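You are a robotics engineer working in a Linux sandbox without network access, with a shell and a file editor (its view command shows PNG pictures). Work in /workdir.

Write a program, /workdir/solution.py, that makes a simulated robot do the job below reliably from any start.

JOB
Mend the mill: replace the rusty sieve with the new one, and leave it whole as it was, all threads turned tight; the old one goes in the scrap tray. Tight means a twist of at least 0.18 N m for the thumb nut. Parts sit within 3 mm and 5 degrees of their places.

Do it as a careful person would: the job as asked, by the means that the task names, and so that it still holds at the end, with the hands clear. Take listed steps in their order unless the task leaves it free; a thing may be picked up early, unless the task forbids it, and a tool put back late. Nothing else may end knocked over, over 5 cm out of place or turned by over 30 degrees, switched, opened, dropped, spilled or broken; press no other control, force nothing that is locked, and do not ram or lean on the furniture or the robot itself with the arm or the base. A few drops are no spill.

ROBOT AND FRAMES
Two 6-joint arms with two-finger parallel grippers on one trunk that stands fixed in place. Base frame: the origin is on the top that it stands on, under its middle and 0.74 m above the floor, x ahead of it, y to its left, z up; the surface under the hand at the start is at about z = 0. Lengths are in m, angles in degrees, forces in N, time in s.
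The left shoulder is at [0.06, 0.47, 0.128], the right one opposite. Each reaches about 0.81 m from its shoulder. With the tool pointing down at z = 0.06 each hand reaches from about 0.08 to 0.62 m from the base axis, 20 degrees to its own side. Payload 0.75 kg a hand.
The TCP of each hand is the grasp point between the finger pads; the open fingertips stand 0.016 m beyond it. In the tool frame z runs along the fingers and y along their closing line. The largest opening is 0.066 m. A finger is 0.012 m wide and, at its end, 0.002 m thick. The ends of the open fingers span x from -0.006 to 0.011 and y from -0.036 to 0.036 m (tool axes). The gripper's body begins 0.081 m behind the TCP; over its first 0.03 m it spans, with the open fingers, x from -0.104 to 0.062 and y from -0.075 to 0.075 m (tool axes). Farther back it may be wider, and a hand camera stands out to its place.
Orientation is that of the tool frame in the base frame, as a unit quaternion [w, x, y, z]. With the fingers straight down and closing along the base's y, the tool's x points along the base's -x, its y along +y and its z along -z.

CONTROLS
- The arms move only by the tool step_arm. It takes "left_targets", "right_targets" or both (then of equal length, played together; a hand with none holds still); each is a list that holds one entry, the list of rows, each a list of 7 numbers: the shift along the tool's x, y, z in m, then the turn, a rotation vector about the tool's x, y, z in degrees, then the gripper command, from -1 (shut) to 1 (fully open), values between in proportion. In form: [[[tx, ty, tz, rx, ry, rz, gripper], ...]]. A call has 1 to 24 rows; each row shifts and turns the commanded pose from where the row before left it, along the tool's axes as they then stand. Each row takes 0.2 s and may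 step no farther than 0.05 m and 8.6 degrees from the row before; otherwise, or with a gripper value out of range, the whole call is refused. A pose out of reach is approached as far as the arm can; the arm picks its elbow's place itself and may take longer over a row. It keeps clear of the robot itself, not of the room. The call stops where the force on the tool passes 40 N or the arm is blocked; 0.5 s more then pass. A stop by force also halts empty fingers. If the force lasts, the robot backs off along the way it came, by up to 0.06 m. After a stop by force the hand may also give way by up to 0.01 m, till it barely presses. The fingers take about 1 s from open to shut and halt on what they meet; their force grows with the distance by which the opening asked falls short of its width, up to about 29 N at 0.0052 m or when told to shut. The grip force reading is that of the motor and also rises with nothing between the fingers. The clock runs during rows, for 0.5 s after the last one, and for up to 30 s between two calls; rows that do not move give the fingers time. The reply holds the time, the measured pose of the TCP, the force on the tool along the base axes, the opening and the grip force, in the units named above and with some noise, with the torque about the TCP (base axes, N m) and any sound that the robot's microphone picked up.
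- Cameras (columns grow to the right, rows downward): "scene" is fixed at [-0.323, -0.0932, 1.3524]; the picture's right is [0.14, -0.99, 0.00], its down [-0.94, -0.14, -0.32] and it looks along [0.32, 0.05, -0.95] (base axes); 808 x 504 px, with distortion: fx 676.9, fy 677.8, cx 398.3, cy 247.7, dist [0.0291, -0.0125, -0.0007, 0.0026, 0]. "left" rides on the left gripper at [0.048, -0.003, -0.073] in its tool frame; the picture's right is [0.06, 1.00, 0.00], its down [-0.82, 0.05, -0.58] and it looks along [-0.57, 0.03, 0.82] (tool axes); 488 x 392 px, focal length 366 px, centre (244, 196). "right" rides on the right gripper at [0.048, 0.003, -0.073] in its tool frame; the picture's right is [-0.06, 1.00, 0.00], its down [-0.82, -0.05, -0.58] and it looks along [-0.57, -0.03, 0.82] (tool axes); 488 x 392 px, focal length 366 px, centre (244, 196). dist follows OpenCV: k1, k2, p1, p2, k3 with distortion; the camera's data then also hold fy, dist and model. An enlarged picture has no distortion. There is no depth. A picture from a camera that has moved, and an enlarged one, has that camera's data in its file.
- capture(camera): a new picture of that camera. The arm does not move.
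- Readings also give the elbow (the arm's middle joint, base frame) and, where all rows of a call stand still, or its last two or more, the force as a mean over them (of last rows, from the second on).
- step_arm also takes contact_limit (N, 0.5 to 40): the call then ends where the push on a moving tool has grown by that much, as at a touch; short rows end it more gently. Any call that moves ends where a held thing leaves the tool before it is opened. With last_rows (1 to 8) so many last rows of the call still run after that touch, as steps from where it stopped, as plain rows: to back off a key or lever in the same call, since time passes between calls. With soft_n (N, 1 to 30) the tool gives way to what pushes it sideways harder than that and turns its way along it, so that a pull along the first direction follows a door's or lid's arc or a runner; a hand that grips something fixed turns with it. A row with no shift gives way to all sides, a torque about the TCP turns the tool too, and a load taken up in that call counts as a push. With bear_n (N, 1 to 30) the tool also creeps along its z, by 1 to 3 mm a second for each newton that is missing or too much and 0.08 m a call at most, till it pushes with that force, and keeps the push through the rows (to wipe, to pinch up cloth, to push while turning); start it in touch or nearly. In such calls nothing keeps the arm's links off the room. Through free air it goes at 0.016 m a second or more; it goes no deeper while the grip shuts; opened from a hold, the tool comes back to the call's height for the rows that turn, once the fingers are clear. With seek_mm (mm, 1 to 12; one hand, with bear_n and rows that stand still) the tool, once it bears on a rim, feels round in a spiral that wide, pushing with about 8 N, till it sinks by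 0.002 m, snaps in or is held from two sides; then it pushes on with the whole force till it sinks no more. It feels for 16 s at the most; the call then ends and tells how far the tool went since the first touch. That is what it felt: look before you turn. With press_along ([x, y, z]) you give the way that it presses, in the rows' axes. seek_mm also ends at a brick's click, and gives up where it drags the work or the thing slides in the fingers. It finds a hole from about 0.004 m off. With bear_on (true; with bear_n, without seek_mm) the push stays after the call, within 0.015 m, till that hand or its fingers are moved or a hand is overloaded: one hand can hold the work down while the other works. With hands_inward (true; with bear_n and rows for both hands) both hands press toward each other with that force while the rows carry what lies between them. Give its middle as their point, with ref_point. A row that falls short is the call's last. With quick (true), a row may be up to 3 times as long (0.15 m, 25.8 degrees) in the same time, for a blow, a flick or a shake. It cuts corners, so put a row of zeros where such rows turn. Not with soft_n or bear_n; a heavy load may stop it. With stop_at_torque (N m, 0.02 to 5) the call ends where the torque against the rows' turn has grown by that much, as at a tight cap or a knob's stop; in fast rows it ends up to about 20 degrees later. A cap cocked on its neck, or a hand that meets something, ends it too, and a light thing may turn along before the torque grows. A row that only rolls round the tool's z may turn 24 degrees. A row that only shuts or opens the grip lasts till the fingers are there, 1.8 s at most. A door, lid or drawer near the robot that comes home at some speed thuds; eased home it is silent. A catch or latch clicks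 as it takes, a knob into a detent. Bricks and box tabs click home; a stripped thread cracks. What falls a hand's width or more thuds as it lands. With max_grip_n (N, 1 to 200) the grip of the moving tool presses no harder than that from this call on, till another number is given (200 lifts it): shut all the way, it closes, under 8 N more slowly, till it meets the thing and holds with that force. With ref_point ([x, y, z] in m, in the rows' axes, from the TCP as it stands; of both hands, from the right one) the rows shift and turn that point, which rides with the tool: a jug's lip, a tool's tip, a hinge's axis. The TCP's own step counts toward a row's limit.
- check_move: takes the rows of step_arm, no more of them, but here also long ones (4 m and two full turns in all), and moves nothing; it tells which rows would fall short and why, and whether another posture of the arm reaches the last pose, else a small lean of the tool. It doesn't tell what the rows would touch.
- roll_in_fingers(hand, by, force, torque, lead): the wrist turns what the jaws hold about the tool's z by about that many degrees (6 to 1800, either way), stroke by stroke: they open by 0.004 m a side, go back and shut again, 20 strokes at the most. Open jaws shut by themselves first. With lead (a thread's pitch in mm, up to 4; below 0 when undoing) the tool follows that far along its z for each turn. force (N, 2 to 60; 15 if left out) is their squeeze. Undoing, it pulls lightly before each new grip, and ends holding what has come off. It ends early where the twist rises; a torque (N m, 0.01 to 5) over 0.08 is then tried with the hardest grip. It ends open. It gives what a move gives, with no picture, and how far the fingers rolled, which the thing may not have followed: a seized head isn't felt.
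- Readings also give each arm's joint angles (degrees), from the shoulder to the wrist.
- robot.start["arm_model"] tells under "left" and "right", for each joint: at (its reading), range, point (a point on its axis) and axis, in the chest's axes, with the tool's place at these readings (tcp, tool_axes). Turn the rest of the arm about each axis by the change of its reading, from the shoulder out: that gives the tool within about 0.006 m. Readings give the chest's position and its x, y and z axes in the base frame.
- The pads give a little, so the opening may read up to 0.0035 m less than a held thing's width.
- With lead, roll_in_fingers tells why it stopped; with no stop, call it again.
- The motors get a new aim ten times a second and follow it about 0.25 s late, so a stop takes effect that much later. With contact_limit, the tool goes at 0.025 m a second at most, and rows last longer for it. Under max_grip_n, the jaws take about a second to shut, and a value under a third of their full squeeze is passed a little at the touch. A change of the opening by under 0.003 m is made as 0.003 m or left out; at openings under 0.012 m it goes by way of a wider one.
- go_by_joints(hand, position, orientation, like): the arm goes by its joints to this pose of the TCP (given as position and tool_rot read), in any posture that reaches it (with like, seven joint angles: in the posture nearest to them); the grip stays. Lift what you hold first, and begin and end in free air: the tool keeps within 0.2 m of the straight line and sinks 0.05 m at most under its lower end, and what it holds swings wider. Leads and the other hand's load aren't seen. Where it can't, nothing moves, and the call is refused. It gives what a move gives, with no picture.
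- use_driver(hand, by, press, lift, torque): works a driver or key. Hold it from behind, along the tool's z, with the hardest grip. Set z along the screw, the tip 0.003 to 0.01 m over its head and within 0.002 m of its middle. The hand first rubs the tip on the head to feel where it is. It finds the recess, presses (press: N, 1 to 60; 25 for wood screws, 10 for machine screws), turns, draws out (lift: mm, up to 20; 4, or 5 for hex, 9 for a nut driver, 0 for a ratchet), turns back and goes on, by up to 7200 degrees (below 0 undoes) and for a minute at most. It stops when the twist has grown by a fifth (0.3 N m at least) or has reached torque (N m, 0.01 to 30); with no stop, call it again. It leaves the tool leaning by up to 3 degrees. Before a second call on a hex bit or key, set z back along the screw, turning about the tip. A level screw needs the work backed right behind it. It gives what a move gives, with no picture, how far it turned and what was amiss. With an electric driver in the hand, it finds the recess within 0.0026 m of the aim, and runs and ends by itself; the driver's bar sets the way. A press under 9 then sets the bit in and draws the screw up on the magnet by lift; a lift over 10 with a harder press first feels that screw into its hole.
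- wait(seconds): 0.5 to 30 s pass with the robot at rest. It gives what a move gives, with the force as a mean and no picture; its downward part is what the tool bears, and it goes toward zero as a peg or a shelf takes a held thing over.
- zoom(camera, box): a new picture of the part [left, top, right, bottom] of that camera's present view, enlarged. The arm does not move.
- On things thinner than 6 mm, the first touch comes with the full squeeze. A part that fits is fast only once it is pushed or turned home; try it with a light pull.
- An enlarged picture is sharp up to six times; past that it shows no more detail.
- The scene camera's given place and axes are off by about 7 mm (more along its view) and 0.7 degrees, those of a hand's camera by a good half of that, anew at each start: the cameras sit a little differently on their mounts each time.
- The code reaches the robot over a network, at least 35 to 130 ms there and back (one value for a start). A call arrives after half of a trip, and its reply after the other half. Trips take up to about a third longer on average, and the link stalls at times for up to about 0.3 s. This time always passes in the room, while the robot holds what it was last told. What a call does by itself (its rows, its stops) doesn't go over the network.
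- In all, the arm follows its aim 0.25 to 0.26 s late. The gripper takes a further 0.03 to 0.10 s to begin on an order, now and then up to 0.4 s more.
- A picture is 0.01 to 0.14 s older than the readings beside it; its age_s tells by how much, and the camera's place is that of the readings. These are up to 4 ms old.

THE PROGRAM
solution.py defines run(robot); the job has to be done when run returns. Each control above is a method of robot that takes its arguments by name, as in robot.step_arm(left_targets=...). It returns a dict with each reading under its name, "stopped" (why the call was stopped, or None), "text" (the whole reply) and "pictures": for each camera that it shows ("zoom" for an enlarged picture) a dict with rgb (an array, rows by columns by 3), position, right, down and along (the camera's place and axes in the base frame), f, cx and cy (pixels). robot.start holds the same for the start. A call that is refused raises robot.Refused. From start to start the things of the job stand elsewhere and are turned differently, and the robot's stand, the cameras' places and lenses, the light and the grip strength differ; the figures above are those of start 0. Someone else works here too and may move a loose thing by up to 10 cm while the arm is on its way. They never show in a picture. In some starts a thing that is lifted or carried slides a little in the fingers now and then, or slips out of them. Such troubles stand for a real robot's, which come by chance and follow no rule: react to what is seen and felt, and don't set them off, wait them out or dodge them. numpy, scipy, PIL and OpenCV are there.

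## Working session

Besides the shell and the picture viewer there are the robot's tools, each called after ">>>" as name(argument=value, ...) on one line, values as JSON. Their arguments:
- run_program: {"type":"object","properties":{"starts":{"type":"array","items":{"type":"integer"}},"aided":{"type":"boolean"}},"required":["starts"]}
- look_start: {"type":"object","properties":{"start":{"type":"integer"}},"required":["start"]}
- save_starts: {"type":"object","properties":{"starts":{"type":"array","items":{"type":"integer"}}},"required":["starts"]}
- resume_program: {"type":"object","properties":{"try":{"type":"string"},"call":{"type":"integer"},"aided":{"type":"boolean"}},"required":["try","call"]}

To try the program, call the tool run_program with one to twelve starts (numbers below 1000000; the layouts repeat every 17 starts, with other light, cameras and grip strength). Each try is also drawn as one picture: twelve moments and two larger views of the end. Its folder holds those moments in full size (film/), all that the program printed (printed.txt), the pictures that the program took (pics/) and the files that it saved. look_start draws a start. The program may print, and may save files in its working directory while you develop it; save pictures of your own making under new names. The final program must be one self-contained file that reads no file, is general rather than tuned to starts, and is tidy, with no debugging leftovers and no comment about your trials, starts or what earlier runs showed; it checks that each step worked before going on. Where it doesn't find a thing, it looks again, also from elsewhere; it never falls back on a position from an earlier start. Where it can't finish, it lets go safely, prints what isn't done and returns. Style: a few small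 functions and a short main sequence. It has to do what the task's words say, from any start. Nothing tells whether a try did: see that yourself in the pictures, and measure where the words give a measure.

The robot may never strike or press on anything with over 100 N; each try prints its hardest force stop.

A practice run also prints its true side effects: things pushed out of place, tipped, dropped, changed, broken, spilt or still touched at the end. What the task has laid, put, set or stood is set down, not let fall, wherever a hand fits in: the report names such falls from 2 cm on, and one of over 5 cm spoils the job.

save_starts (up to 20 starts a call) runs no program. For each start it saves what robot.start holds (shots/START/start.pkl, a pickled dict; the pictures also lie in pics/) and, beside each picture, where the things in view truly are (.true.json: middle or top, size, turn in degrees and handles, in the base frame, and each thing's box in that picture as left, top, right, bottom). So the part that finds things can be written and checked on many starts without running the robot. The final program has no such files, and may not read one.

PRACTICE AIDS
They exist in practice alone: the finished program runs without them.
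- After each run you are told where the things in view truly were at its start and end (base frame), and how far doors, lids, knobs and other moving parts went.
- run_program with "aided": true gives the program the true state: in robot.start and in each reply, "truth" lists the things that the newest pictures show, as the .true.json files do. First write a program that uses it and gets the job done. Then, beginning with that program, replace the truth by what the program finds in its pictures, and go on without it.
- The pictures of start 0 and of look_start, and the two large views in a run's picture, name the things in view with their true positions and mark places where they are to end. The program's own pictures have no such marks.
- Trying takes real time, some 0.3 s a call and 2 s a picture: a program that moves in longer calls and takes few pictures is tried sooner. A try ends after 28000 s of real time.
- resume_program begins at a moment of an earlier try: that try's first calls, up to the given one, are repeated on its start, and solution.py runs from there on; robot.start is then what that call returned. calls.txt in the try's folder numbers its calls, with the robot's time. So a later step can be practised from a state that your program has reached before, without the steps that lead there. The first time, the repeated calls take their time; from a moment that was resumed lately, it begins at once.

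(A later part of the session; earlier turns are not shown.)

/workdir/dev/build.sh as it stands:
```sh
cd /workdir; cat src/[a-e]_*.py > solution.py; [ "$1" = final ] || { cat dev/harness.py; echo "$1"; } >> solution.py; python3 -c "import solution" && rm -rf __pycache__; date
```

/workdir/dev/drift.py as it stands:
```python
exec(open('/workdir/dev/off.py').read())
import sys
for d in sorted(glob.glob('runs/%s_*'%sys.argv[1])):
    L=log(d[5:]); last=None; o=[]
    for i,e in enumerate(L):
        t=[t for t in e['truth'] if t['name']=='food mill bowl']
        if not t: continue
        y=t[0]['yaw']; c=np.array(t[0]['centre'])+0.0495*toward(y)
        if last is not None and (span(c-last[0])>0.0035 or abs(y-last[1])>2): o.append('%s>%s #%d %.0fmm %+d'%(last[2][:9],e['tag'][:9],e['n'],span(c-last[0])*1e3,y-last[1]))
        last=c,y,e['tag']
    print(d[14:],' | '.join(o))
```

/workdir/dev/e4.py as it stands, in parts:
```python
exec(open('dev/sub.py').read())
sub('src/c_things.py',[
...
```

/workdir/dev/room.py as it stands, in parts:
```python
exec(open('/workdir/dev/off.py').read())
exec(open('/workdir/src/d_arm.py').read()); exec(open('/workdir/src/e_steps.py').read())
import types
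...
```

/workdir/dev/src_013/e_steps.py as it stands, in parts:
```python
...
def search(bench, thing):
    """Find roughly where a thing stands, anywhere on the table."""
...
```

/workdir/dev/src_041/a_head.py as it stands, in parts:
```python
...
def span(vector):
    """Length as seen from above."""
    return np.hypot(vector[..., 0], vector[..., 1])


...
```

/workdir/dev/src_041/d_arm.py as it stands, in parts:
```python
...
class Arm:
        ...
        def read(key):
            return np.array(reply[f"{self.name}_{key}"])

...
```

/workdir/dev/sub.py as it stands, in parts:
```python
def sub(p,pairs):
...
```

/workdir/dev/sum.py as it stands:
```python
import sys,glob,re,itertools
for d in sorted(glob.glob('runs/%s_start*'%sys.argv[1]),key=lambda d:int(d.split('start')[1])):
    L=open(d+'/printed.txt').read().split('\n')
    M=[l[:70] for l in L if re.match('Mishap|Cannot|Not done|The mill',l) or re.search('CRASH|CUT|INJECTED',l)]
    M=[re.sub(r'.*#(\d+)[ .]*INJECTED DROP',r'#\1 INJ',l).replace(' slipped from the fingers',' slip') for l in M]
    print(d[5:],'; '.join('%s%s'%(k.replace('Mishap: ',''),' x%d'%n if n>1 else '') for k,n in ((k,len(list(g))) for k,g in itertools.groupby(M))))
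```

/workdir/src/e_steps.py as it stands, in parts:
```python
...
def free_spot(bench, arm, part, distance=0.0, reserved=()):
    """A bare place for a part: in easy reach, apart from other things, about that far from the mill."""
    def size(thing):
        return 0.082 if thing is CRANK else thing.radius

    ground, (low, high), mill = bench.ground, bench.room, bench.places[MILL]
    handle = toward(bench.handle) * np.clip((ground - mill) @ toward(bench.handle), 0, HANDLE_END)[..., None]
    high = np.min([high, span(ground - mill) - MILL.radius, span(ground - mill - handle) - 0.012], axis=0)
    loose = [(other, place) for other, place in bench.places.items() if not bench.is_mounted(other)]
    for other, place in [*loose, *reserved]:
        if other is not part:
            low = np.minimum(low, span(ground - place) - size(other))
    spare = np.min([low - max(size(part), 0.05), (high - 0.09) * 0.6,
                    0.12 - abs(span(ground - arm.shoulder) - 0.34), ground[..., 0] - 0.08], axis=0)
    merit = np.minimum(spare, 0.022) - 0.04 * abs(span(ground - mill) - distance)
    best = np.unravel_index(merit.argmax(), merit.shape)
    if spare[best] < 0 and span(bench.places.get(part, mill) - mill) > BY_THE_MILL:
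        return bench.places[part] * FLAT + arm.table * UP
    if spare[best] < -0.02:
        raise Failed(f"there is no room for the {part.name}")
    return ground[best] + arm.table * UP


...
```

```bash
cd /workdir && python3 - <<'EOF'
exec(open('dev/sub.py').read())
sub('src/e_steps.py',[
('(high - 0.09) * 0.6,','(high - 0.082) / 2,'),
('0.12 - abs(span(ground - arm.shoulder) - 0.34), ground[..., 0] - 0.08]','0.13 - abs(span(ground - arm.shoulder) - 0.35), ground[..., 0] - 0.08]'),
])
EOF
python3 dev/room.py | grep -E "^(35|36|40|42|43|46|47|52|57)"; sh dev/build.sh "MAXPICS=400"
```

```text
35 270,-365 lo125 hi110 h121 m299 o299 s235 |  90,-240 lo130 hi 98 h176 m193 o193 s232 | 175,-265 lo135 hi 96 h120 m190 o 89 s235
36 335, 420 lo126 hi124 h239 m390 o390 s280 | 255, 300 lo102 hi 92 h107 m251 o144 s259 | 260, 235 lo124 hi 81 h 98 m190 o 65 s309
40 280, 365 lo131 hi128 h153 m330 o330 s244 | 330, 505 lo135 hi110 h294 m478 o149 s272 |  80, 195 lo104 hi 80 h 95 m180 o180 s276
42 320,-400 lo105 hi141 h401 m401 o193 s269 | 435,-485 lo138 hi103 h526 m526 o143 s375 | 455,-420 lo135 hi 94 h480 m480 o 68 s398
43 340, 450 lo132 hi115 h320 m390 o390 s281 | 250, 280 lo115 hi 99 h154 m199 o192 s269 | 190, 265 lo 82 hi 74 h 95 m174 o 62 s243
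46 205, 270 lo151 hi115 h129 m213 o213 s247 | 305, 495 lo126 hi126 h337 m457 o246 s246 | 370, 480 lo 97 hi 94 h376 m468 o 67 s310
47 240, 275 lo112 hi115 h132 m211 o211 s265 | 305, 415 lo102 hi129 h268 m360 o154 s251 | 325, 495 lo115 hi122 h339 m442 o 82 s266
52 185,-275 lo123 hi101 h117 m199 o199 s232 | 275,-375 lo109 hi 85 h130 m310 o135 s235 |  75,-200 lo116 hi 77 h166 m170 o133 s270
57 285, 380 lo131 hi126 h167 m346 o346 s242 | 325, 525 lo115 hi108 h308 m496 o150 s271 |  80, 200 lo111 hi 85 h 94 m184 o184 s271
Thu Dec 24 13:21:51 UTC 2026
```

>>> run_program(starts=[47,52,58,59,60,61,63,64,65,69,70,74], aided=true)

```text
start 47: the program ran to its end; ended at 1372 s after 1256 calls; force stops 0; side effects: none; picture: runs/042_start47/film.png
truly, at the start (base frame, m): food mill bowl middle [0.216, 0.112, 0.046], turned -80.0 degrees; new sieve middle [0.044, -0.167, 0.012], turned -105.0 degrees; paddle crank middle [0.222, 0.05, 0.088], turned -100.0 degrees; brass collar middle [0.226, 0.064, 0.076], turned -80.0 degrees; thumb nut middle [0.226, 0.064, 0.091], turned -80.0 degrees; rusty sieve middle [0.226, 0.064, 0.048], turned -80.0 degrees; scrap top [0.227, -0.261, 0.004], turned -92.0 degrees; food mill leaflet middle [0.486, 0.159, 0.133], turned -92.0 degrees; scrap tray middle [0.227, -0.261, 0.011], turned -92.0 degrees
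truly, at the end (base frame, m): food mill bowl middle [0.218, 0.102, 0.046], turned -79.0 degrees; new sieve middle [0.229, 0.054, 0.048], turned -86.0 degrees; paddle crank middle [0.224, 0.04, 0.088], turned -100.0 degrees; brass collar middle [0.229, 0.053, 0.076], turned -93.0 degrees; thumb nut middle [0.227, 0.05, 0.1], turned -158.0 degrees; rusty sieve middle [0.23, -0.269, 0.016], turned -107.0 degrees; scrap top [0.227, -0.261, 0.004], turned -92.0 degrees; food mill leaflet middle [0.486, 0.159, 0.133], turned -92.0 degrees; scrap tray middle [0.227, -0.261, 0.011], turned -92.0 degrees

start 52: the program ran to its end; ended at 783 s after 725 calls; force stops 0; side effects: none; picture: runs/042_start52/film.png
truly, at the start (base frame, m): food mill bowl middle [0.2, -0.124, 0.046], turned 99.0 degrees; new sieve middle [0.277, 0.17, 0.012], turned 75.0 degrees; paddle crank middle [0.197, -0.062, 0.088], turned 79.0 degrees; thumb nut middle [0.192, -0.076, 0.091], turned 99.0 degrees; rusty sieve middle [0.192, -0.076, 0.048], turned 99.0 degrees; scrap top [0.043, 0.176, 0.004], turned 86.0 degrees; scrap tray middle [0.043, 0.176, 0.011], turned 86.0 degrees
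truly, at the end (base frame, m): food mill bowl middle [0.199, -0.124, 0.046], turned 102.0 degrees; new sieve middle [0.187, -0.077, 0.048], turned 48.0 degrees; paddle crank middle [0.191, -0.063, 0.088], turned 85.0 degrees; brass collar middle [0.188, -0.076, 0.076], turned 94.0 degrees; thumb nut middle [0.187, -0.076, 0.091], turned 51.0 degrees; rusty sieve middle [0.043, 0.175, 0.016], turned 119.0 degrees; scrap top [0.043, 0.176, 0.004], turned 85.0 degrees; scrap tray middle [0.043, 0.176, 0.011], turned 85.0 degrees

start 58: the program ran to its end; ended at 841 s after 769 calls; force stops 0; side effects: none; picture: runs/042_start58/film.png
truly, at the start (base frame, m): food mill bowl middle [0.19, 0.076, 0.046], turned -101.0 degrees; new sieve middle [0.02, -0.232, 0.012], turned -75.0 degrees; paddle crank middle [0.174, 0.016, 0.088], turned -121.0 degrees; thumb nut middle [0.182, 0.027, 0.091], turned -101.0 degrees; rusty sieve middle [0.182, 0.027, 0.048], turned -101.0 degrees; scrap top [0.207, -0.268, 0.004], turned -94.0 degrees; food mill leaflet middle [0.471, 0.03, 0.133], turned -83.0 degrees; scrap tray middle [0.207, -0.268, 0.011], turned -94.0 degrees
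truly, at the end (base frame, m): food mill bowl middle [0.191, 0.067, 0.046], turned -97.0 degrees; new sieve middle [0.187, 0.018, 0.048], turned -82.0 degrees; paddle crank middle [0.178, 0.006, 0.088], turned -119.0 degrees; brass collar middle [0.186, 0.018, 0.076], turned -99.0 degrees; thumb nut middle [0.186, 0.018, 0.091], turned -20.0 degrees; rusty sieve middle [0.209, -0.268, 0.016], turned -117.0 degrees; scrap top [0.207, -0.268, 0.004], turned -94.0 degrees; canning jar middle [0.51, 0.58, 0.059], turned -101.0 degrees; scrap tray middle [0.207, -0.268, 0.011], turned -94.0 degrees; canning jar middle [0.54, 0.47, 0.059], turned -76.0 degrees

start 59: the program ran to its end; ended at 859 s after 746 calls; force stops 0; side effects: none; picture: runs/042_start59/film.png
truly, at the start (base frame, m): food mill bowl middle [0.189, 0.027, 0.046], turned -94.0 degrees; new sieve middle [0.028, -0.201, 0.012], turned -95.0 degrees; paddle crank middle [0.179, -0.034, 0.088], turned -114.0 degrees; thumb nut middle [0.186, -0.022, 0.091], turned -94.0 degrees; rusty sieve middle [0.186, -0.022, 0.048], turned -94.0 degrees; scrap top [0.217, -0.237, 0.004], turned -81.0 degrees; canning jar middle [0.54, 0.47, 0.059], turned -76.0 degrees; canning jar middle [0.51, 0.58, 0.059], turned -101.0 degrees; scrap tray middle [0.217, -0.237, 0.011], turned -81.0 degrees; food mill leaflet middle [0.494, -0.067, 0.133], turned -95.0 degrees
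truly, at the end (base frame, m): food mill bowl middle [0.191, 0.031, 0.046], turned -92.0 degrees; new sieve middle [0.189, -0.018, 0.048], turned -82.0 degrees; paddle crank middle [0.183, -0.031, 0.088], turned -112.0 degrees; thumb nut middle [0.19, -0.018, 0.091], turned 178.0 degrees; rusty sieve middle [0.219, -0.236, 0.016], turned -103.0 degrees; scrap top [0.217, -0.237, 0.004], turned -81.0 degrees; canning jar middle [0.51, 0.58, 0.059], turned -101.0 degrees; canning jar middle [0.54, 0.47, 0.059], turned -76.0 degrees; scrap tray middle [0.217, -0.237, 0.011], turned -81.0 degrees

start 60: the program ran to its end; ended at 852 s after 789 calls; force stops 0; side effects: none; picture: runs/042_start60/film.png
truly, at the start (base frame, m): food mill bowl middle [0.18, 0.14, 0.046], turned -83.0 degrees; new sieve middle [0.011, -0.18, 0.012], turned -96.0 degrees; paddle crank middle [0.183, 0.078, 0.088], turned -103.0 degrees; thumb nut middle [0.187, 0.091, 0.091], turned -83.0 degrees; rusty sieve middle [0.187, 0.091, 0.048], turned -83.0 degrees; scrap top [0.219, -0.243, 0.004], turned -113.0 degrees; food mill leaflet middle [0.468, 0.115, 0.133], turned -93.0 degrees; scrap tray middle [0.219, -0.243, 0.011], turned -113.0 degrees; canning jar middle [0.54, 0.47, 0.059], turned -76.0 degrees; canning jar middle [0.51, 0.58, 0.059], turned -101.0 degrees
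truly, at the end (base frame, m): food mill bowl middle [0.186, 0.135, 0.046], turned -84.0 degrees; new sieve middle [0.193, 0.087, 0.048], turned -108.0 degrees; paddle crank middle [0.187, 0.073, 0.088], turned -104.0 degrees; brass collar middle [0.192, 0.086, 0.076], turned -94.0 degrees; thumb nut middle [0.192, 0.087, 0.091], turned -43.0 degrees; rusty sieve middle [0.218, -0.241, 0.016], turned -103.0 degrees; scrap top [0.219, -0.243, 0.004], turned -113.0 degrees; canning jar middle [0.51, 0.58, 0.059], turned -101.0 degrees; canning jar middle [0.54, 0.47, 0.059], turned -76.0 degrees; scrap tray middle [0.219, -0.243, 0.011], turned -113.0 degrees; food mill leaflet middle [0.468, 0.115, 0.133], turned -93.0 degrees

start 61: the program ran to its end; ended at 883 s after 823 calls; force stops 0; side effects: none; picture: runs/042_start61/film.png
truly, at the start (base frame, m): food mill bowl middle [0.163, 0.092, 0.046], turned -92.0 degrees; new sieve middle [0.005, -0.152, 0.012], turned -91.0 degrees; paddle crank middle [0.156, 0.03, 0.088], turned -112.0 degrees; thumb nut middle [0.163, 0.042, 0.091], turned -92.0 degrees; rusty sieve middle [0.163, 0.042, 0.048], turned -92.0 degrees; scrap top [0.21, -0.209, 0.004], turned -83.0 degrees; food mill leaflet middle [0.448, -0.066, 0.133], turned -97.0 degrees; scrap tray middle [0.21, -0.209, 0.011], turned -83.0 degrees; canning jar middle [0.54, 0.47, 0.059], turned -76.0 degrees
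truly, at the end (base frame, m): food mill bowl middle [0.165, 0.088, 0.046], turned -88.0 degrees; new sieve middle [0.169, 0.039, 0.048], turned -30.0 degrees; paddle crank middle [0.161, 0.026, 0.088], turned -109.0 degrees; brass collar middle [0.168, 0.039, 0.076], turned 170.0 degrees; thumb nut middle [0.168, 0.039, 0.091], turned -145.0 degrees; rusty sieve middle [0.214, -0.21, 0.016], turned -110.0 degrees; scrap top [0.21, -0.209, 0.004], turned -83.0 degrees; canning jar middle [0.51, 0.58, 0.059], turned -101.0 degrees; canning jar middle [0.54, 0.47, 0.059], turned -76.0 degrees; scrap tray middle [0.21, -0.209, 0.011], turned -83.0 degrees

start 63: the program ran to its end; ended at 852 s after 756 calls; force stops 0; side effects: none; picture: runs/042_start63/film.png
truly, at the start (base frame, m): food mill bowl middle [0.159, 0.111, 0.046], turned -90.0 degrees; new sieve middle [0.116, -0.245, 0.012], turned -119.0 degrees; paddle crank middle [0.153, 0.049, 0.088], turned -110.0 degrees; brass collar middle [0.16, 0.062, 0.076], turned -90.0 degrees; thumb nut middle [0.16, 0.062, 0.091], turned -90.0 degrees; rusty sieve middle [0.16, 0.062, 0.048], turned -90.0 degrees; scrap top [0.326, -0.193, 0.004], turned -96.0 degrees; food mill leaflet middle [0.453, 0.179, 0.133], turned -87.0 degrees; scrap tray middle [0.326, -0.193, 0.011], turned -96.0 degrees
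truly, at the end (base frame, m): food mill bowl middle [0.164, 0.101, 0.046], turned -91.0 degrees; new sieve middle [0.165, 0.052, 0.048], turned -124.0 degrees; paddle crank middle [0.158, 0.039, 0.088], turned -112.0 degrees; brass collar middle [0.165, 0.051, 0.076], turned -98.0 degrees; thumb nut middle [0.165, 0.051, 0.091], turned 32.0 degrees; rusty sieve middle [0.326, -0.191, 0.016], turned -123.0 degrees; scrap top [0.326, -0.193, 0.004], turned -96.0 degrees; canning jar middle [0.51, 0.58, 0.059], turned -101.0 degrees; scrap tray middle [0.326, -0.193, 0.011], turned -96.0 degrees; food mill leaflet middle [0.453, 0.179, 0.133], turned -87.0 degrees

start 64: the program ran to its end; ended at 822 s after 730 calls; force stops 0; side effects: none; picture: runs/042_start64/film.png
truly, at the start (base frame, m): food mill bowl middle [0.216, 0.112, 0.046], turned -80.0 degrees; new sieve middle [0.044, -0.167, 0.012], turned -105.0 degrees; paddle crank middle [0.222, 0.05, 0.088], turned -100.0 degrees; brass collar middle [0.226, 0.064, 0.076], turned -80.0 degrees; thumb nut middle [0.226, 0.064, 0.091], turned -80.0 degrees; rusty sieve middle [0.226, 0.064, 0.048], turned -80.0 degrees; scrap top [0.227, -0.261, 0.004], turned -92.0 degrees; food mill leaflet middle [0.486, 0.159, 0.133], turned -92.0 degrees; scrap tray middle [0.227, -0.261, 0.011], turned -92.0 degrees
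truly, at the end (base frame, m): food mill bowl middle [0.213, 0.112, 0.046], turned -81.0 degrees; new sieve middle [0.222, 0.064, 0.048], turned -86.0 degrees; paddle crank middle [0.217, 0.05, 0.088], turned -101.0 degrees; brass collar middle [0.221, 0.063, 0.076], turned -92.0 degrees; thumb nut middle [0.221, 0.064, 0.091], turned 38.0 degrees; rusty sieve middle [0.231, -0.262, 0.016], turned -105.0 degrees; scrap top [0.227, -0.261, 0.004], turned -92.0 degrees; scrap tray middle [0.227, -0.261, 0.011], turned -92.0 degrees; food mill leaflet middle [0.486, 0.159, 0.133], turned -92.0 degrees

start 65: the program ran to its end; ended at 862 s after 763 calls; force stops 0; side effects: none; picture: runs/042_start65/film.png
truly, at the start (base frame, m): food mill bowl middle [0.201, -0.067, 0.046], turned -99.0 degrees; new sieve middle [-0.006, -0.271, 0.012], turned -89.0 degrees; paddle crank middle [0.186, -0.127, 0.088], turned -119.0 degrees; thumb nut middle [0.195, -0.116, 0.091], turned -99.0 degrees; rusty sieve middle [0.195, -0.116, 0.048], turned -99.0 degrees; scrap top [0.225, -0.345, 0.004], turned -70.0 degrees; canning jar middle [0.51, 0.48, 0.059], turned -101.0 degrees; scrap tray middle [0.225, -0.345, 0.011], turned -70.0 degrees; canning jar middle [0.54, 0.37, 0.059], turned -76.0 degrees
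truly, at the end (base frame, m): food mill bowl middle [0.202, -0.066, 0.046], turned -99.0 degrees; new sieve middle [0.195, -0.114, 0.048], turned -105.0 degrees; paddle crank middle [0.186, -0.127, 0.088], turned -118.0 degrees; brass collar middle [0.196, -0.114, 0.076], turned -89.0 degrees; thumb nut middle [0.195, -0.115, 0.091], turned -130.0 degrees; rusty sieve middle [0.224, -0.347, 0.016], turned -128.0 degrees; scrap top [0.225, -0.345, 0.004], turned -70.0 degrees; scrap tray middle [0.225, -0.345, 0.011], turned -70.0 degrees; canning jar middle [0.51, 0.48, 0.059], turned -101.0 degrees; canning jar middle [0.54, 0.37, 0.059], turned -76.0 degrees

start 69: the program ran to its end; ended at 863 s after 735 calls; force stops 0; side effects: none; picture: runs/042_start69/film.png
truly, at the start (base frame, m): food mill bowl middle [0.2, -0.124, 0.046], turned 99.0 degrees; new sieve middle [0.277, 0.17, 0.012], turned 75.0 degrees; paddle crank middle [0.197, -0.062, 0.088], turned 79.0 degrees; thumb nut middle [0.192, -0.076, 0.091], turned 99.0 degrees; rusty sieve middle [0.192, -0.076, 0.048], turned 99.0 degrees; scrap top [0.043, 0.176, 0.004], turned 86.0 degrees; scrap tray middle [0.043, 0.176, 0.011], turned 86.0 degrees
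truly, at the end (base frame, m): food mill bowl middle [0.2, -0.124, 0.046], turned 101.0 degrees; new sieve middle [0.19, -0.076, 0.048], turned 54.0 degrees; paddle crank middle [0.194, -0.061, 0.088], turned 83.0 degrees; brass collar middle [0.19, -0.075, 0.076], turned 94.0 degrees; thumb nut middle [0.19, -0.075, 0.091], turned -179.0 degrees; rusty sieve middle [0.042, 0.175, 0.016], turned 118.0 degrees; scrap top [0.043, 0.176, 0.004], turned 86.0 degrees; scrap tray middle [0.043, 0.176, 0.011], turned 86.0 degrees

start 70: the program ran to its end; ended at 855 s after 771 calls; force stops 0; side effects: none; picture: runs/042_start70/film.png
truly, at the start (base frame, m): food mill bowl middle [0.207, 0.104, 0.046], turned -104.0 degrees; new sieve middle [0.045, -0.201, 0.012], turned -122.0 degrees; paddle crank middle [0.186, 0.045, 0.088], turned -124.0 degrees; thumb nut middle [0.195, 0.056, 0.091], turned -104.0 degrees; rusty sieve middle [0.195, 0.056, 0.048], turned -104.0 degrees; scrap top [0.242, -0.245, 0.004], turned -73.0 degrees; food mill leaflet middle [0.464, 0.045, 0.133], turned -93.0 degrees; scrap tray middle [0.242, -0.245, 0.011], turned -73.0 degrees; canning jar middle [0.54, 0.47, 0.059], turned -76.0 degrees
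truly, at the end (base frame, m): food mill bowl middle [0.211, 0.089, 0.046], turned -105.0 degrees; new sieve middle [0.2, 0.041, 0.048], turned -118.0 degrees; paddle crank middle [0.189, 0.031, 0.088], turned -125.0 degrees; brass collar middle [0.199, 0.041, 0.076], turned -96.0 degrees; thumb nut middle [0.199, 0.041, 0.091], turned -17.0 degrees; rusty sieve middle [0.245, -0.244, 0.016], turned -129.0 degrees; scrap top [0.243, -0.245, 0.004], turned -73.0 degrees; canning jar middle [0.54, 0.47, 0.059], turned -76.0 degrees; scrap tray middle [0.243, -0.245, 0.011], turned -73.0 degrees

start 74: the program ran to its end; ended at 757 s after 706 calls; force stops 0; side effects: none; picture: runs/042_start74/film.png
truly, at the start (base frame, m): food mill bowl middle [0.201, 0.096, 0.046], turned -111.0 degrees; new sieve middle [0.026, -0.171, 0.012], turned -88.0 degrees; paddle crank middle [0.174, 0.04, 0.088], turned -131.0 degrees; thumb nut middle [0.185, 0.049, 0.091], turned -111.0 degrees; rusty sieve middle [0.185, 0.049, 0.048], turned -111.0 degrees; scrap top [0.213, -0.194, 0.004], turned -97.0 degrees; food mill leaflet middle [0.478, 0.065, 0.133], turned -85.0 degrees; scrap tray middle [0.213, -0.194, 0.011], turned -97.0 degrees
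truly, at the end (base frame, m): food mill bowl middle [0.202, 0.085, 0.046], turned -113.0 degrees; new sieve middle [0.184, 0.038, 0.048], turned -59.0 degrees; paddle crank middle [0.173, 0.029, 0.088], turned -133.0 degrees; brass collar middle [0.184, 0.038, 0.076], turned -98.0 degrees; thumb nut middle [0.184, 0.039, 0.091], turned 77.0 degrees; rusty sieve middle [0.217, -0.196, 0.016], turned -142.0 degrees; scrap top [0.213, -0.194, 0.004], turned -97.0 degrees; canning jar middle [0.54, 0.47, 0.059], turned -76.0 degrees; scrap tray middle [0.213, -0.194, 0.011], turned -97.0 degrees
```

```bash
cd /workdir && python3 dev/sum.py 042; python3 dev/drift.py 042; n=$(grep -n "> put_on thumb nut" runs/042_start47/printed.txt | head -1 | cut -d: -f1); tail -n +$n runs/042_start47/printed.txt | head -90 | cut -c1-260
```

```text
042_start47 the new sieve slip.; the crank has shifted in the fingers. x2; the thumb nut is not on the post. x2; the left hand does not get to its place.; the thumb nut is not on the post. x2; 1371.5 #1256 CUT SHORT
042_start52 the new sieve is not where it was.; The mill is mended.
042_start58 The mill is mended.
042_start59 the crank slip.; The mill is mended.
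042_start60 the new sieve is not where it was.; The mill is mended.
042_start61 the brass collar slip.; The mill is mended.
042_start63 The mill is mended.
042_start64 The mill is mended.
042_start65 the brass collar slip.; The mill is mended.
042_start69 the new sieve is not where it was.; The mill is mended.
042_start70 The mill is mended.
042_start74 The mill is mended.
47 
52 
58 
59 
60 
61 
63 
64 mill_stan>tighten l #612 8mm -1
65 
69 
70 unscrew l>unscrew l #127 5mm +2 | unscrew l>unscrew l #174 4mm -1
74 
 861.2 #803 > put_on thumb nut
 861.2 #803 . > locate left mill
 865.5 #807 . . < find_in mill -0.0005316 = Fit([231.3  53.   -0.5] tilt 0.1 q 0.89 seen 1.00) pic 139 true [218 102   0] yaw -79.0 tilt 0
 865.5 #807 . < locate left mill = [231.4  53.   -0.5]
 865.5 #807 . > pick left thumb nut
 865.5 #807 . . > locate left thumb nut
 869.2 #809 . . . < find_in thumb nut -0.0005316 = Fit([323.9 500.7  -3.3] tilt 0.1 q 0.97 seen 1.00) pic 140 true [321 500   0] yaw -53.0 tilt 0
 872.3 #812 . . . < find_in thumb nut -0.0005316 = Fit([324.7 500.6  -2.6] tilt 0.1 q 1.00 seen 1.00) pic 141 true [321 500   0] yaw -53.0 tilt 0
 872.3 #812 . . < locate left thumb nut = [324.7 500.6  -2.6]
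 877.0 #817 . . < fit_thing thumb nut [324.7 500.6  -2.6] = Fit([324.9 500.6  -1.5] tilt 0.1 q 1.00 seen 1.00) pic 142 true [321 500   0] yaw -53.0 tilt 0
 882.2 #822 . . < sink left [324.9 500.6  19.5] = None 1.2,-1.1,25.5|5,7 0.3,-1.1,11.8|5,6 0.7,0.1,5.9|5,5 -0.1,-0.0,3.1|5,6 -0.2,0.6,0.4|4,6
 885.0 #824 . . < rise left 0.012 = None -1.3,0.4,-2.2|-5,-8
 885.0 #824 . > slip_on left 87.33
 891.7 #828 . . < fit_thing thumb nut [231.5  50.7 130.6] = Fit([231.6  51.5 128.5] tilt 5.3 q 0.68 seen 0.60) pic 143 true [229  50 127] yaw 20.0 tilt 7
 891.7 #828 . . hold [-0.4 -0.  21.2] -> [-2.5  0.4 23.4] w 0.0286 tilt [-1.3 -0.5  0. ]
 891.7 #828 . . > mill_stands left
 891.7 #829 . . . < fit_thing mill [231.4  53.   -0.5] = Fit([230.9  54.3  -0.5] tilt 0.0 q 0.92 seen 0.26) pic 144 true [218 102   0] yaw -79.0 tilt 0
 891.7 #829 . . < mill_stands left = True
 897.6 #835 . . < sink left [231.1  51.8 117.9] = None 0.9,-0.3,23.4|11,6 0.3,1.3,11.4|11,6 1.0,-0.2,6.5|12,6 0.9,0.0,3.5|11,5 0.6,-0.6,0.9|10,5 0.1,-0.3,-0.1|10,5
 900.7 #839 . . < sink left [231.1  51.8 109.9] = None -0.2,-0.1,4.7|9,5 -0.2,-0.2,4.2|11,9 -0.3,-0.4,4.2|13,13 -0.2,-0.9,4.0|15,17
 900.7 #839 . > tighten left
 905.1 #841 . . < roll left 177.3 = None twist 0.02 push 8 w 0.0286
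 910.3 #844 . . < roll left -177.1 = None twist 0.00 push -5 w 0.0456
 910.3 #845 . . . < fit_thing thumb nut [230.9  54.2  89. ] = Fit([228.6  51.5  90.7] tilt 0.1 q 0.40 seen 1.00) pic 145 true [227  50  88] yaw -158.0 tilt 8
 910.3 #845 . . . FAILED the thumb nut is not on the post
Mishap: the thumb nut is not on the post.
 910.3 #845 ATTEMPT 3 2
 910.3 #845 > back_off 
 916.2 #850 . < rise left 0.025 = None -0.4,0.3,-15.2|-12,-7 -0.1,0.4,-4.1|-11,-8 0.3,-0.3,0.9|-11,-8
 920.8 #852 > retrieve thumb nut
 920.8 #852 . > locate left mill
 925.0 #855 . . < find_in mill -0.0005316 = Fit([231.3  53.1  -0.8] tilt 0.1 q 0.86 seen 1.00) pic 146 true [218 102   0] yaw -79.0 tilt 0
 925.0 #855 . < locate left mill = [231.4  52.9  -0.8]
 925.0 #855 . > stands_at left thumb nut [231.4  52.9  88.7]
 925.0 #856 . . < fit_thing thumb nut [231.4  52.9  88.7] = Fit([229.2  48.6  88.6] tilt 0.1 q 0.60 seen 1.00) pic 147 true [227  50  88] yaw -158.0 tilt 8
 925.0 #856 . < stands_at left thumb nut [231.4  52.9  88.7] = True
 925.0 #856 > put_on thumb nut
 925.0 #856 . > locate left mill
 926.0 #858 . . < find_in mill -0.0005316 = Fit([231.3  52.8  -0.6] tilt 0.1 q 0.88 seen 1.00) pic 148 true [218 102   0] yaw -79.0 tilt 0
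 926.0 #858 . < locate left mill = [231.5  52.7  -0.6]
 926.0 #858 . > pick left thumb nut
 926.0 #858 . . > unscrew left
 926.0 #858 . . . . > locate left mill
 926.9 #860 . . . . . < find_in mill -0.0005316 = Fit([231.2  52.9  -0.4] tilt 0.2 q 0.87 seen 1.00) pic 149 true [218 102   0] yaw -79.0 tilt 0
 926.9 #860 . . . . < locate left mill = [231.4  52.7  -0.4]
 930.8 #864 . . . . < fit_thing thumb nut [231.4  52.7  84.6] = Fit([230.1  50.9  82.7] tilt 0.1 q 0.35 seen 1.00) pic 150 true [227  50  88] yaw -158.0 tilt 8
 930.8 #864 . . . . FAILED the thumb nut is not on the post
Mishap: the thumb nut is not on the post.
 930.8 #864 ATTEMPT 3 2
 930.8 #864 > back_off 
 937.0 #869 . < rise left 0.025 = None 0.3,-0.4,-13.7|-8,-7 -0.4,1.1,-4.7|-9,-9 -0.2,0.3,1.4|-8,-8
 940.6 #870 > retrieve thumb nut
 940.6 #870 . > locate left mill
 945.6 #873 . . < find_in mill -0.0005316 = Fit([231.3  53.1  -0.4] tilt 0.1 q 0.88 seen 1.00) pic 151 true [218 102   0] yaw -79.0 tilt 0
 945.6 #873 . < locate left mill = [231.5  52.9  -0.4]
 945.6 #873 . > stands_at left thumb nut [231.5  52.9  89.1]
 945.6 #874 . . < fit_thing thumb nut [231.5  52.9  89.1] = Fit([229.1  49.1  89.5] tilt 0.1 q 0.60 seen 1.00) pic 152 true [227  50  88] yaw -158.0 tilt 8
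 945.6 #874 . < stands_at left thumb nut [231.5  52.9  89.1] = False
 949.5 #876 . < find_in thumb nut -0.0005316 = None pic 153 true [227  50  88] yaw -158.0 tilt 8
 949.5 #876 . > measure_fallen left thumb nut [324.9 500.6  50. ] 0.33 30
 960.4 #884 .   pics 154 .. {'centre': [0.227, 0.05, 0.1], 'yaw': -158.0, 'tilt': 8}
 960.4 #884 . > measure_fallen left thumb nut [231.5  52.9  50. ] 0.33 30
 972.7 #894 . < measure_fallen left thumb nut [231.5  52.9  50. ] 0.33 30 = [246.2  62.8  88.2] [-705.8  664.9 -244.7]
 972.7 #894 .   pics 158 .. {'centre': [0.227, 0.05, 0.1], 'yaw': -158.0, 'tilt': 8}
 972.7 #894 . > measure_fallen left thumb nut [246.2  62.8  88.2] 0.22 27
 984.0 #902 .   pics 162 .. {'centre': [0.227, 0.05, 0.1], 'yaw': -158.0, 'tilt': 8}
 988.0 #904 . < find_in thumb nut 0 = None pic 166 true [227  50  88] yaw -158.0 tilt 8
 990.4 #906 . < find_in thumb nut -0.0005316 = None pic 167 true [227  50  88] yaw -158.0 tilt 8
 990.4 #906 . > measure_fallen left thumb nut [535. 568.  50.] 0.33 30
1001.0 #915 .   pics 168 .. {'centre': [0.227, 0.05, 0.1], 'yaw': -158.0, 'tilt': 8}
1004.9 #917 . < find_in thumb nut 0 = Fit([ 171.9 -482.    -1.8] tilt 0.7 q 0.52 seen 0.46) pic 172 true [227  50  88] yaw -158.0 tilt 8
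1008.8 #919 . < find_in thumb nut -0.0005316 = None pic 173 true [227  50  88] yaw -158.0 tilt 8
1008.8 #919 . > measure_fallen left thumb nut [186.7  -3.3  50. ] 0.33 30
1016.8 #929 .   pics 174 .. {'centre': [0.227, 0.05, 0.1], 'yaw': -158.0, 'tilt': 8}
1022.1 #931 . < find_in thumb nut 0 = Fit([ 172.4 -475.9    0.4] tilt 1.1 q 0.49 seen 0.61) pic 178 true [227  50  88] yaw -158.0 tilt 8
1025.6 #933 . < find_in thumb nut -0.0005316 = None pic 179 true [227  50  88] yaw -158.0 tilt 8
1025.6 #933 . > measure_fallen left thumb nut [ 62.6 136.1  50. ] 0.33 30
1033.1 #941 .   pics 180 .. {'centre': [0.227, 0.05, 0.1], 'yaw': -158.0, 'tilt': 8}
1038.8 #943 . < find_in thumb nut 0 = None pic 184 true [227  50  88] yaw -158.0 tilt 8
1044.4 #947 . < find_in thumb nut 0 = None pic 185 true [227  50  88] yaw -158.0 tilt 8
1046.4 #949 . < find_in thumb nut 0 = None pic 186 true [227  50  88] yaw -158.0 tilt 8
1053.2 #952 . < find_in thumb nut -0.0005316 = None pic 187 true [227  50  88] yaw -158.0 tilt 8
1053.2 #952 . > measure_fallen left thumb nut [-34.1  84.1  50. ] 0.33 30
1060.6 #962 .   pics 188 .. {'centre': [0.227, 0.05, 0.1], 'yaw': -158.0, 'tilt': 8}
1063.8 #965 . < find_in thumb nut -0.0005316 = None pic 192 true [227  50  88] yaw -158.0 tilt 8
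1063.8 #965 . > measure_fallen left thumb nut [227.  -22.2  50. ] 0.33 30
1070.5 #977 . < measure_fallen left thumb nut [227.  -22.2  50. ] 0.33 30 = [243.6  46.4  91. ] [ -27.8  128.4 -991.3]
1070.5 #977 .   pics 193 .. {'centre': [0.227, 0.05, 0.1], 'yaw': -158.0, 'tilt': 8}
1070.5 #977 . > measure_fallen left thumb nut [243.6  46.4  91. ] 0.22 27
1077.6 #989 . < measure_fallen left thumb nut [243.6  46.4  91. ] 0.22 27 = [244.3  46.1  90.3] [-853.4  214.1 -475.3]
```

```bash
cd /workdir && grep -n -E "FAILED|hold \[|ATTEMPT|> put_on|> pick" runs/042_start47/printed.txt | cut -c1-200; grep -B6 "FAILED the crank has shifted" runs/042_start47/printed.txt | cut -c1-230;  grep -B12 "FAILED the left hand does not" runs/042_start47/printed.txt | cut -c1-330; python3 dev/show.py 3 0.9 042_47:143,145,147,150,152,142
```

```text
1:   0.0 #0 ATTEMPT 0 1
46:  73.9 #77 ATTEMPT 1 1
54:  73.9 #77 . > pick left thumb nut
143: 293.1 #275 . > pick left brass collar
159: 336.0 #313 . > pick left crank
177: 382.4 #358 ATTEMPT 2 1
182: 387.7 #362 . > pick right rusty sieve
202: 440.7 #411 ATTEMPT 3 1
203: 440.7 #411 > put_on new sieve
210: 446.3 #416 . > pick right new sieve
220: 470.0 #437 . . FAILED the new sieve slipped from the fingers
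222: 470.0 #437 ATTEMPT 3 2
237: 495.2 #458 > put_on new sieve
244: 501.6 #464 . > pick right new sieve
254: 529.3 #489 . . hold [ 7.9 -0.  23.8] -> [ 8.2 -0.1 23.3] w 0.019 tilt [-1.  -0.7 -0. ]
265: 554.5 #518 > put_on crank
272: 564.1 #524 . > pick left crank
284: 590.7 #548 . . hold [ 1.9  0.  38.8] -> [ 2.8  0.2 38.9] w 0.031 tilt [-0.7 -0.8  0. ]
293: 605.7 #564 . . FAILED the crank has shifted in the fingers
295: 605.7 #564 ATTEMPT 3 2
315: 644.4 #598 > put_on crank
322: 650.9 #603 . > pick left crank
334: 677.5 #627 . . hold [ 2.1  0.  38.3] -> [ 2.9  0.1 38.1] w 0.031 tilt [-0.6 -0.8  0. ]
343: 697.2 #648 . . FAILED the crank has shifted in the fingers
345: 697.2 #648 ATTEMPT 3 2
365: 734.6 #680 > put_on crank
372: 741.3 #685 . > pick left crank
384: 767.2 #708 . . hold [ 2.4 -0.  38.9] -> [ 2.9  0.1 39.6] w 0.0305 tilt [-0.7 -0.7  0. ]
404: 813.8 #756 > put_on brass collar
408: 814.8 #758 . > pick left brass collar
418: 841.7 #781 . . hold [ 2.  -0.  18.8] -> [ 2.9  0.1 18.7] w 0.0214 tilt [-1.2 -0.9  0. ]
429: 861.2 #803 > put_on thumb nut
433: 865.5 #807 . > pick left thumb nut
443: 891.7 #828 . . hold [-0.4 -0.  21.2] -> [-2.5  0.4 23.4] w 0.0286 tilt [-1.3 -0.5  0. ]
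453: 910.3 #845 . . . FAILED the thumb nut is not on the post
455: 910.3 #845 ATTEMPT 3 2
465: 925.0 #856 > put_on thumb nut
469: 926.0 #858 . > pick left thumb nut
475: 930.8 #864 . . . . FAILED the thumb nut is not on the post
477: 930.8 #864 ATTEMPT 3 2
525:1077.6 #989 . . > pick left brass collar
531:1118.0 #1040 . . . FAILED the left hand does not get to its place
533:1118.0 #1040 ATTEMPT 3 2
585:1233.2 #1140 . . > pick left thumb nut
591:1241.1 #1146 . . . . . FAILED the thumb nut is not on the post
593:1241.1 #1146 ATTEMPT 3 2
646:1363.2 #1250 . . > pick left thumb nut
652:1371.5 #1256 . . . . . FAILED the thumb nut is not on the post
654:1371.5 #1256 ATTEMPT 3 2
 590.7 #549 . . < mill_stands left = True
 598.2 #556 . . < sink left [231.   50.5 111.3] = None 0.9,0.3,45.4|10,5 -0.8,-0.9,33.6|11,4 -1.7,-1.3,21.5|11,4 0.5,-0.8,10.6|11,4 0.3,-0.1,5.7|12,5 -0.1,0.8,2.2|12,4 0.3,0.7,0.4|13,3
 601.3 #560 . . < sink left [231.   50.5 103.3] = None -0.3,0.5,-0.8|11,1 -0.1,-0.0,5.1|14,8 0.0,-0.4,3.8|15,7 0.2,0.6,0.5|14,7
 602.5 #561 . . < sink left [231.   50.5  76.3] = None 0.3,1.1,24.3|23,22
 605.7 #563 . . < rise left 0.01674 = None -0.4,0.2,-10.6|3,-6 -0.8,-0.5,-2.8|-9,-10
 605.7 #564 . . < fit_thing crank [230.7  53.4  75.7] = Fit([230.8  56.4  76.4] tilt 0.4 q 0.43 seen 0.74) pic 100 true [221  36  54] yaw -114.0 tilt 15
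 605.7 #564 . . FAILED the crank has shifted in the fingers
--
 677.5 #628 . . < mill_stands left = True
 685.0 #635 . . < sink left [231.2  50.5 110.5] = None 1.0,0.4,45.6|10,4 0.6,0.1,32.3|11,-1 0.7,-0.4,22.4|11,5 -0.1,0.3,11.3|12,4 0.0,-0.0,5.5|11,4 -0.4,-0.1,2.6|11,4 -0.2,-0.7,0.6|11,4
 692.6 #644 . . < sink left [231.2  50.5 102.5] = None -0.6,0.6,-2.2|10,3 -1.2,2.0,-2.7|5,-4 -0.3,0.1,0.8|8,-5 0.3,-0.8,7.0|13,5 0.2,-0.6,5.3|15,14 0.3,-1.7,4.6|17,14 0.2,-2.1,4.2|18,14 0.1,-2.0,4.1|20,15 0.6,2.0,-1.4|13,7
 693.8 #645 . . < sink left [231.2  50.5  75.5] = None 0.7,1.8,25.2|25,26
 697.2 #647 . . < rise left 0.01576 = None -0.5,-0.0,-11.2|0,-6 -0.2,-1.2,-2.1|-13,-8
 697.2 #648 . . < fit_thing crank [232.3  53.4  76.8] = Fit([232.3  56.   76.5] tilt 1.1 q 0.47 seen 0.73) pic 114 true [222  35  53] yaw -113.0 tilt 16
 697.2 #648 . . FAILED the crank has shifted in the fingers
1077.6 #989 .   pics 197 .. {'centre': [0.227, 0.05, 0.1], 'yaw': -158.0, 'tilt': 8}
1077.6 #989 . > take_apart 
1077.6 #989 . . > free_spot left crank
1077.6 #989 . . < free_spot left crank = [235.  270.   -0.5]
1077.6 #989 . . > free_spot left brass collar
1077.6 #989 . . < free_spot left brass collar = [300.  415.   -0.5]
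1077.6 #989 . . > pick left brass collar
1077.6 #989 . . . > locate left mill
1079.5 #992 . . . . < find_in mill -0.0005316 = Fit([232.9  51.6  -3. ] tilt 0.2 q 0.62 seen 1.00) pic 201 true [218 102   0] yaw -79.0 tilt 0
1079.5 #992 . . . < locate left mill = [232.7  51.6  -3. ]
1084.0 #998 . . . < fit_thing brass collar [232.7  51.6  67. ] = Fit([233.4  49.9  67.1] tilt 0.1 q 0.52 seen 1.00) pic 202 true [229  53  70] yaw -93.0 tilt 0
1108.6 #1028 . . . < sink left [234.2  47.6  87.1] = None -357.9,38.8,189.8|2,5 -357.8,38.8,189.6|8,5 -357.8,38.8,189.4|8,4 -357.7,39.1,189.1|9,4 -357.6,39.0,188.9|10,3 -357.6,39.0,188.7|11,4 -357.5,38.8,188.5|11,3 -357.5,38.8,188.4|12,2 -357.4,38.7,188.2|12,3 -357.4,38.7,188.1|12,2 -357.4,38.7,188.0|12,2 -357.5,39.0,187.8|12,3 
1118.0 #1040 . . . FAILED the left hand does not get to its place
```

View /workdir/dev/m.png

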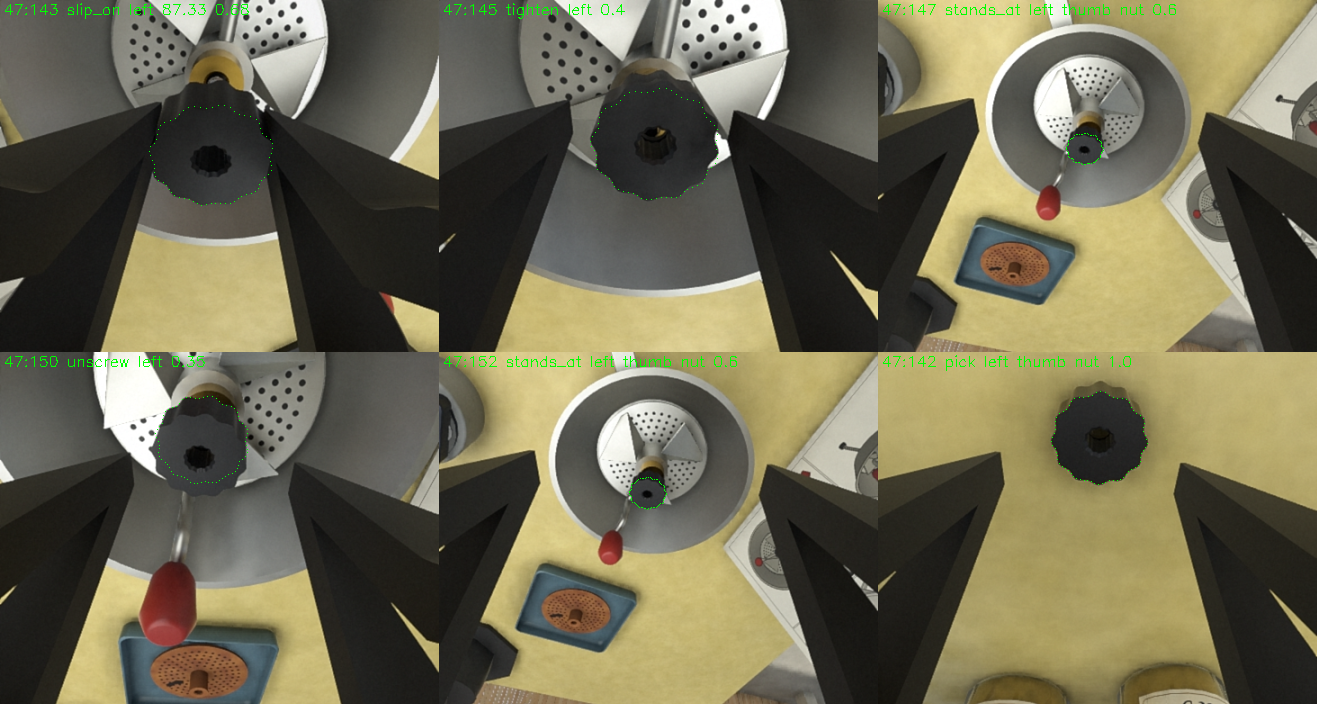

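```bash
cd /workdir && cat > dev/holds.py <<'EOF'
import re,glob,sys,numpy as np,collections
np.set_printoptions(precision=1,suppress=True,linewidth=200)
R=collections.defaultdict(list)
for run in sys.argv[1:]:
  for f in sorted(glob.glob('runs/%s_*/printed.txt'%run)):
    L=open(f).read().split('\n')
    for i,l in enumerate(L):
        if '> slip_on' in l:
            j=i+1
            while j<len(L) and re.search(r'#\d+ \. \. ',L[j]): j+=1
            B=L[i+1:j]; m=re.search(r'fit_thing (.*?) \[.*tilt (\S+) q (\S+) .*pic (\d+)(?:.*tilt (\d+))?',B[0])
            if not m: continue
            h=[b for b in B if ' hold [' in b]
            d=h and np.diff([np.array(x.split(),float) for x in re.findall(r'\[(.*?)\]',h[0])[:2]],axis=0)[0]
            R[m[1]].append((f[5:-12].replace('start',''),m[4],float(m[2]),m[5],float(m[3]),d,len(h),[b.split('FAILED')[1][-22:] for b in B if 'FAILED' in b]))
for k,v in R.items():
    D=np.array([x[5] for x in v if len(x[5])]); print(k,len(v),'shift med',np.median(D,0),'90%',np.percentile(abs(D-np.median(D,0)),90,axis=0),'tilt med/90',np.percentile([x[2] for x in v],[50,90]),'q',np.percentile([x[4] for x in v],[5,50])*100)
    for x in v:
        if x[6]!=1 or x[7] or x[2]>2.6 or int(x[3] or 0)>2 or abs(x[5]-np.median(D,0)).max()>1.6: print('   ',*x)
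EOF
python3 dev/holds.py 031 032 033 039 041 042
```

```text
rusty sieve 3 shift med [-0.1  0.2 -1.1] 90% [0.3 0.2 0.6] tilt med/90 [0.9 1.2] q [74. 83.]
new sieve 47 shift med [ 0.2 -0.1 -0.2] 90% [0.9 0.2 1.2] tilt med/90 [0.8 1.4] q [57. 81.]
    033_38 80 0.9 1 0.51 [] 0 ['shifted in the fingers']
    033_42 71 1.3 2 0.8 [ 0.5 -0.   2.7] 1 []
    033_43 90 0.6 1 0.73 [ 1.8  0.2 -1.5] 1 []
    039_8 95 2.4 0 0.3 [] 0 ['shifted in the fingers']
    041_48 76 3.0 1 0.32 [] 0 ['shifted in the fingers']
    042_59 70 1.1 1 0.79 [-0.1 -0.1  0. ] 2 []
    042_60 89 1.0 0 0.71 [ 1.2 -0.3 -2.6] 1 []
    042_61 93 0.6 1 0.9 [ 0.6 -0.1  3.4] 1 []
crank 51 shift med [-0.1  0.1 -0.1] 90% [1.1 0.4 1.2] tilt med/90 [0.9 1.8] q [77.5 87. ]
    031_10 137 0.1 0 0.82 [ 0.1 -0.3 -2.2] 1 ['shifted in the fingers']
    031_10 151 2.6 6 0.81 [-1.7 -0.   0.4] 1 ['shifted in the fingers']
    031_10 165 0.6 1 0.92 [-0.6 -0.3 -2.3] 1 ['shifted in the fingers']
    031_10 179 3.1 4 0.87 [-0.5  0.  -0.9] 1 ['shifted in the fingers']
    031_10 193 0.8 0 0.81 [-0.5  0.1 -2. ] 5 ['s not get to its place']
    033_43 99 1.1 2 0.76 [0.3 0.  0. ] 2 []
    033_44 94 0.7 1 0.82 [ 0.1  0.1 -0.6] 5 []
    039_13 102 1.0 None 0.84 [ 0.6  0.  -0.5] 3 []
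    041_48 96 2.0 2 0.98 [-1.9  0.2  1.2] 1 []
    042_47 98 1.0 1 0.91 [0.9 0.2 0.1] 1 ['shifted in the fingers']
    042_47 112 0.9 1 0.92 [ 0.8  0.1 -0.2] 1 ['shifted in the fingers']
    042_60 98 0.7 1 0.89 [-0.5  0.1 -0.8] 2 []
    042_70 89 0.8 1 0.86 [-0.1  0.4 -0.1] 2 []
brass collar 44 shift med [ 0.3  0.1 -0.8] 90% [1.1 0.2 1.8] tilt med/90 [0.8 1.5] q [77.1 85. ]
    031_5 185 1.2 1 0.82 [ 0.1 -0.2  2. ] 1 []
    033_45 97 0.4 1 0.76 [ 0.3 -0.1 -2.9] 1 []
    039_13 114 1.0 179 0.85 [ 0.6  0.  -0.2] 1 []
    039_4 132 0.1 180 0.78 [ 0.5  0.1 -0.5] 1 []
    041_50 99 1.4 0 0.85 [0.6 0.1 2.4] 1 []
    041_56 98 1.6 0 0.85 [ 0.2 -0.  -0.8] 2 []
    042_65 88 1.1 1 0.86 [0.8 0.1 3.3] 1 ['ipped from the fingers']
    042_74 97 1.2 1 0.85 [ 1.  -0.   2.8] 1 []
thumb nut 43 shift med [-0.   0.1 -1. ] 90% [1.3 0.3 1.4] tilt med/90 [1.2 2.3] q [82.3 93. ]
    033_40 143 2.1 10 0.49 [] 0 ['shifted in the fingers']
    033_40 153 3.6 4 0.94 [-0.9  0.1  1.2] 1 []
    039_0 223 5.7 7 0.91 [-1.4  0.   2.2] 1 []
    041_50 106 4.0 5 0.85 [-0.3  0.2  0.7] 1 []
    041_55 105 2.3 3 0.93 [-0.7  0.2 -1.6] 1 []
    042_47 143 5.3 7 0.68 [-2.1  0.4  2.2] 1 []
    042_52 113 1.3 1 0.93 [-1.7 -0.2 -0.2] 1 []
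    042_58 107 1.4 3 0.99 [-0.5  0.4 -0.6] 1 []
```

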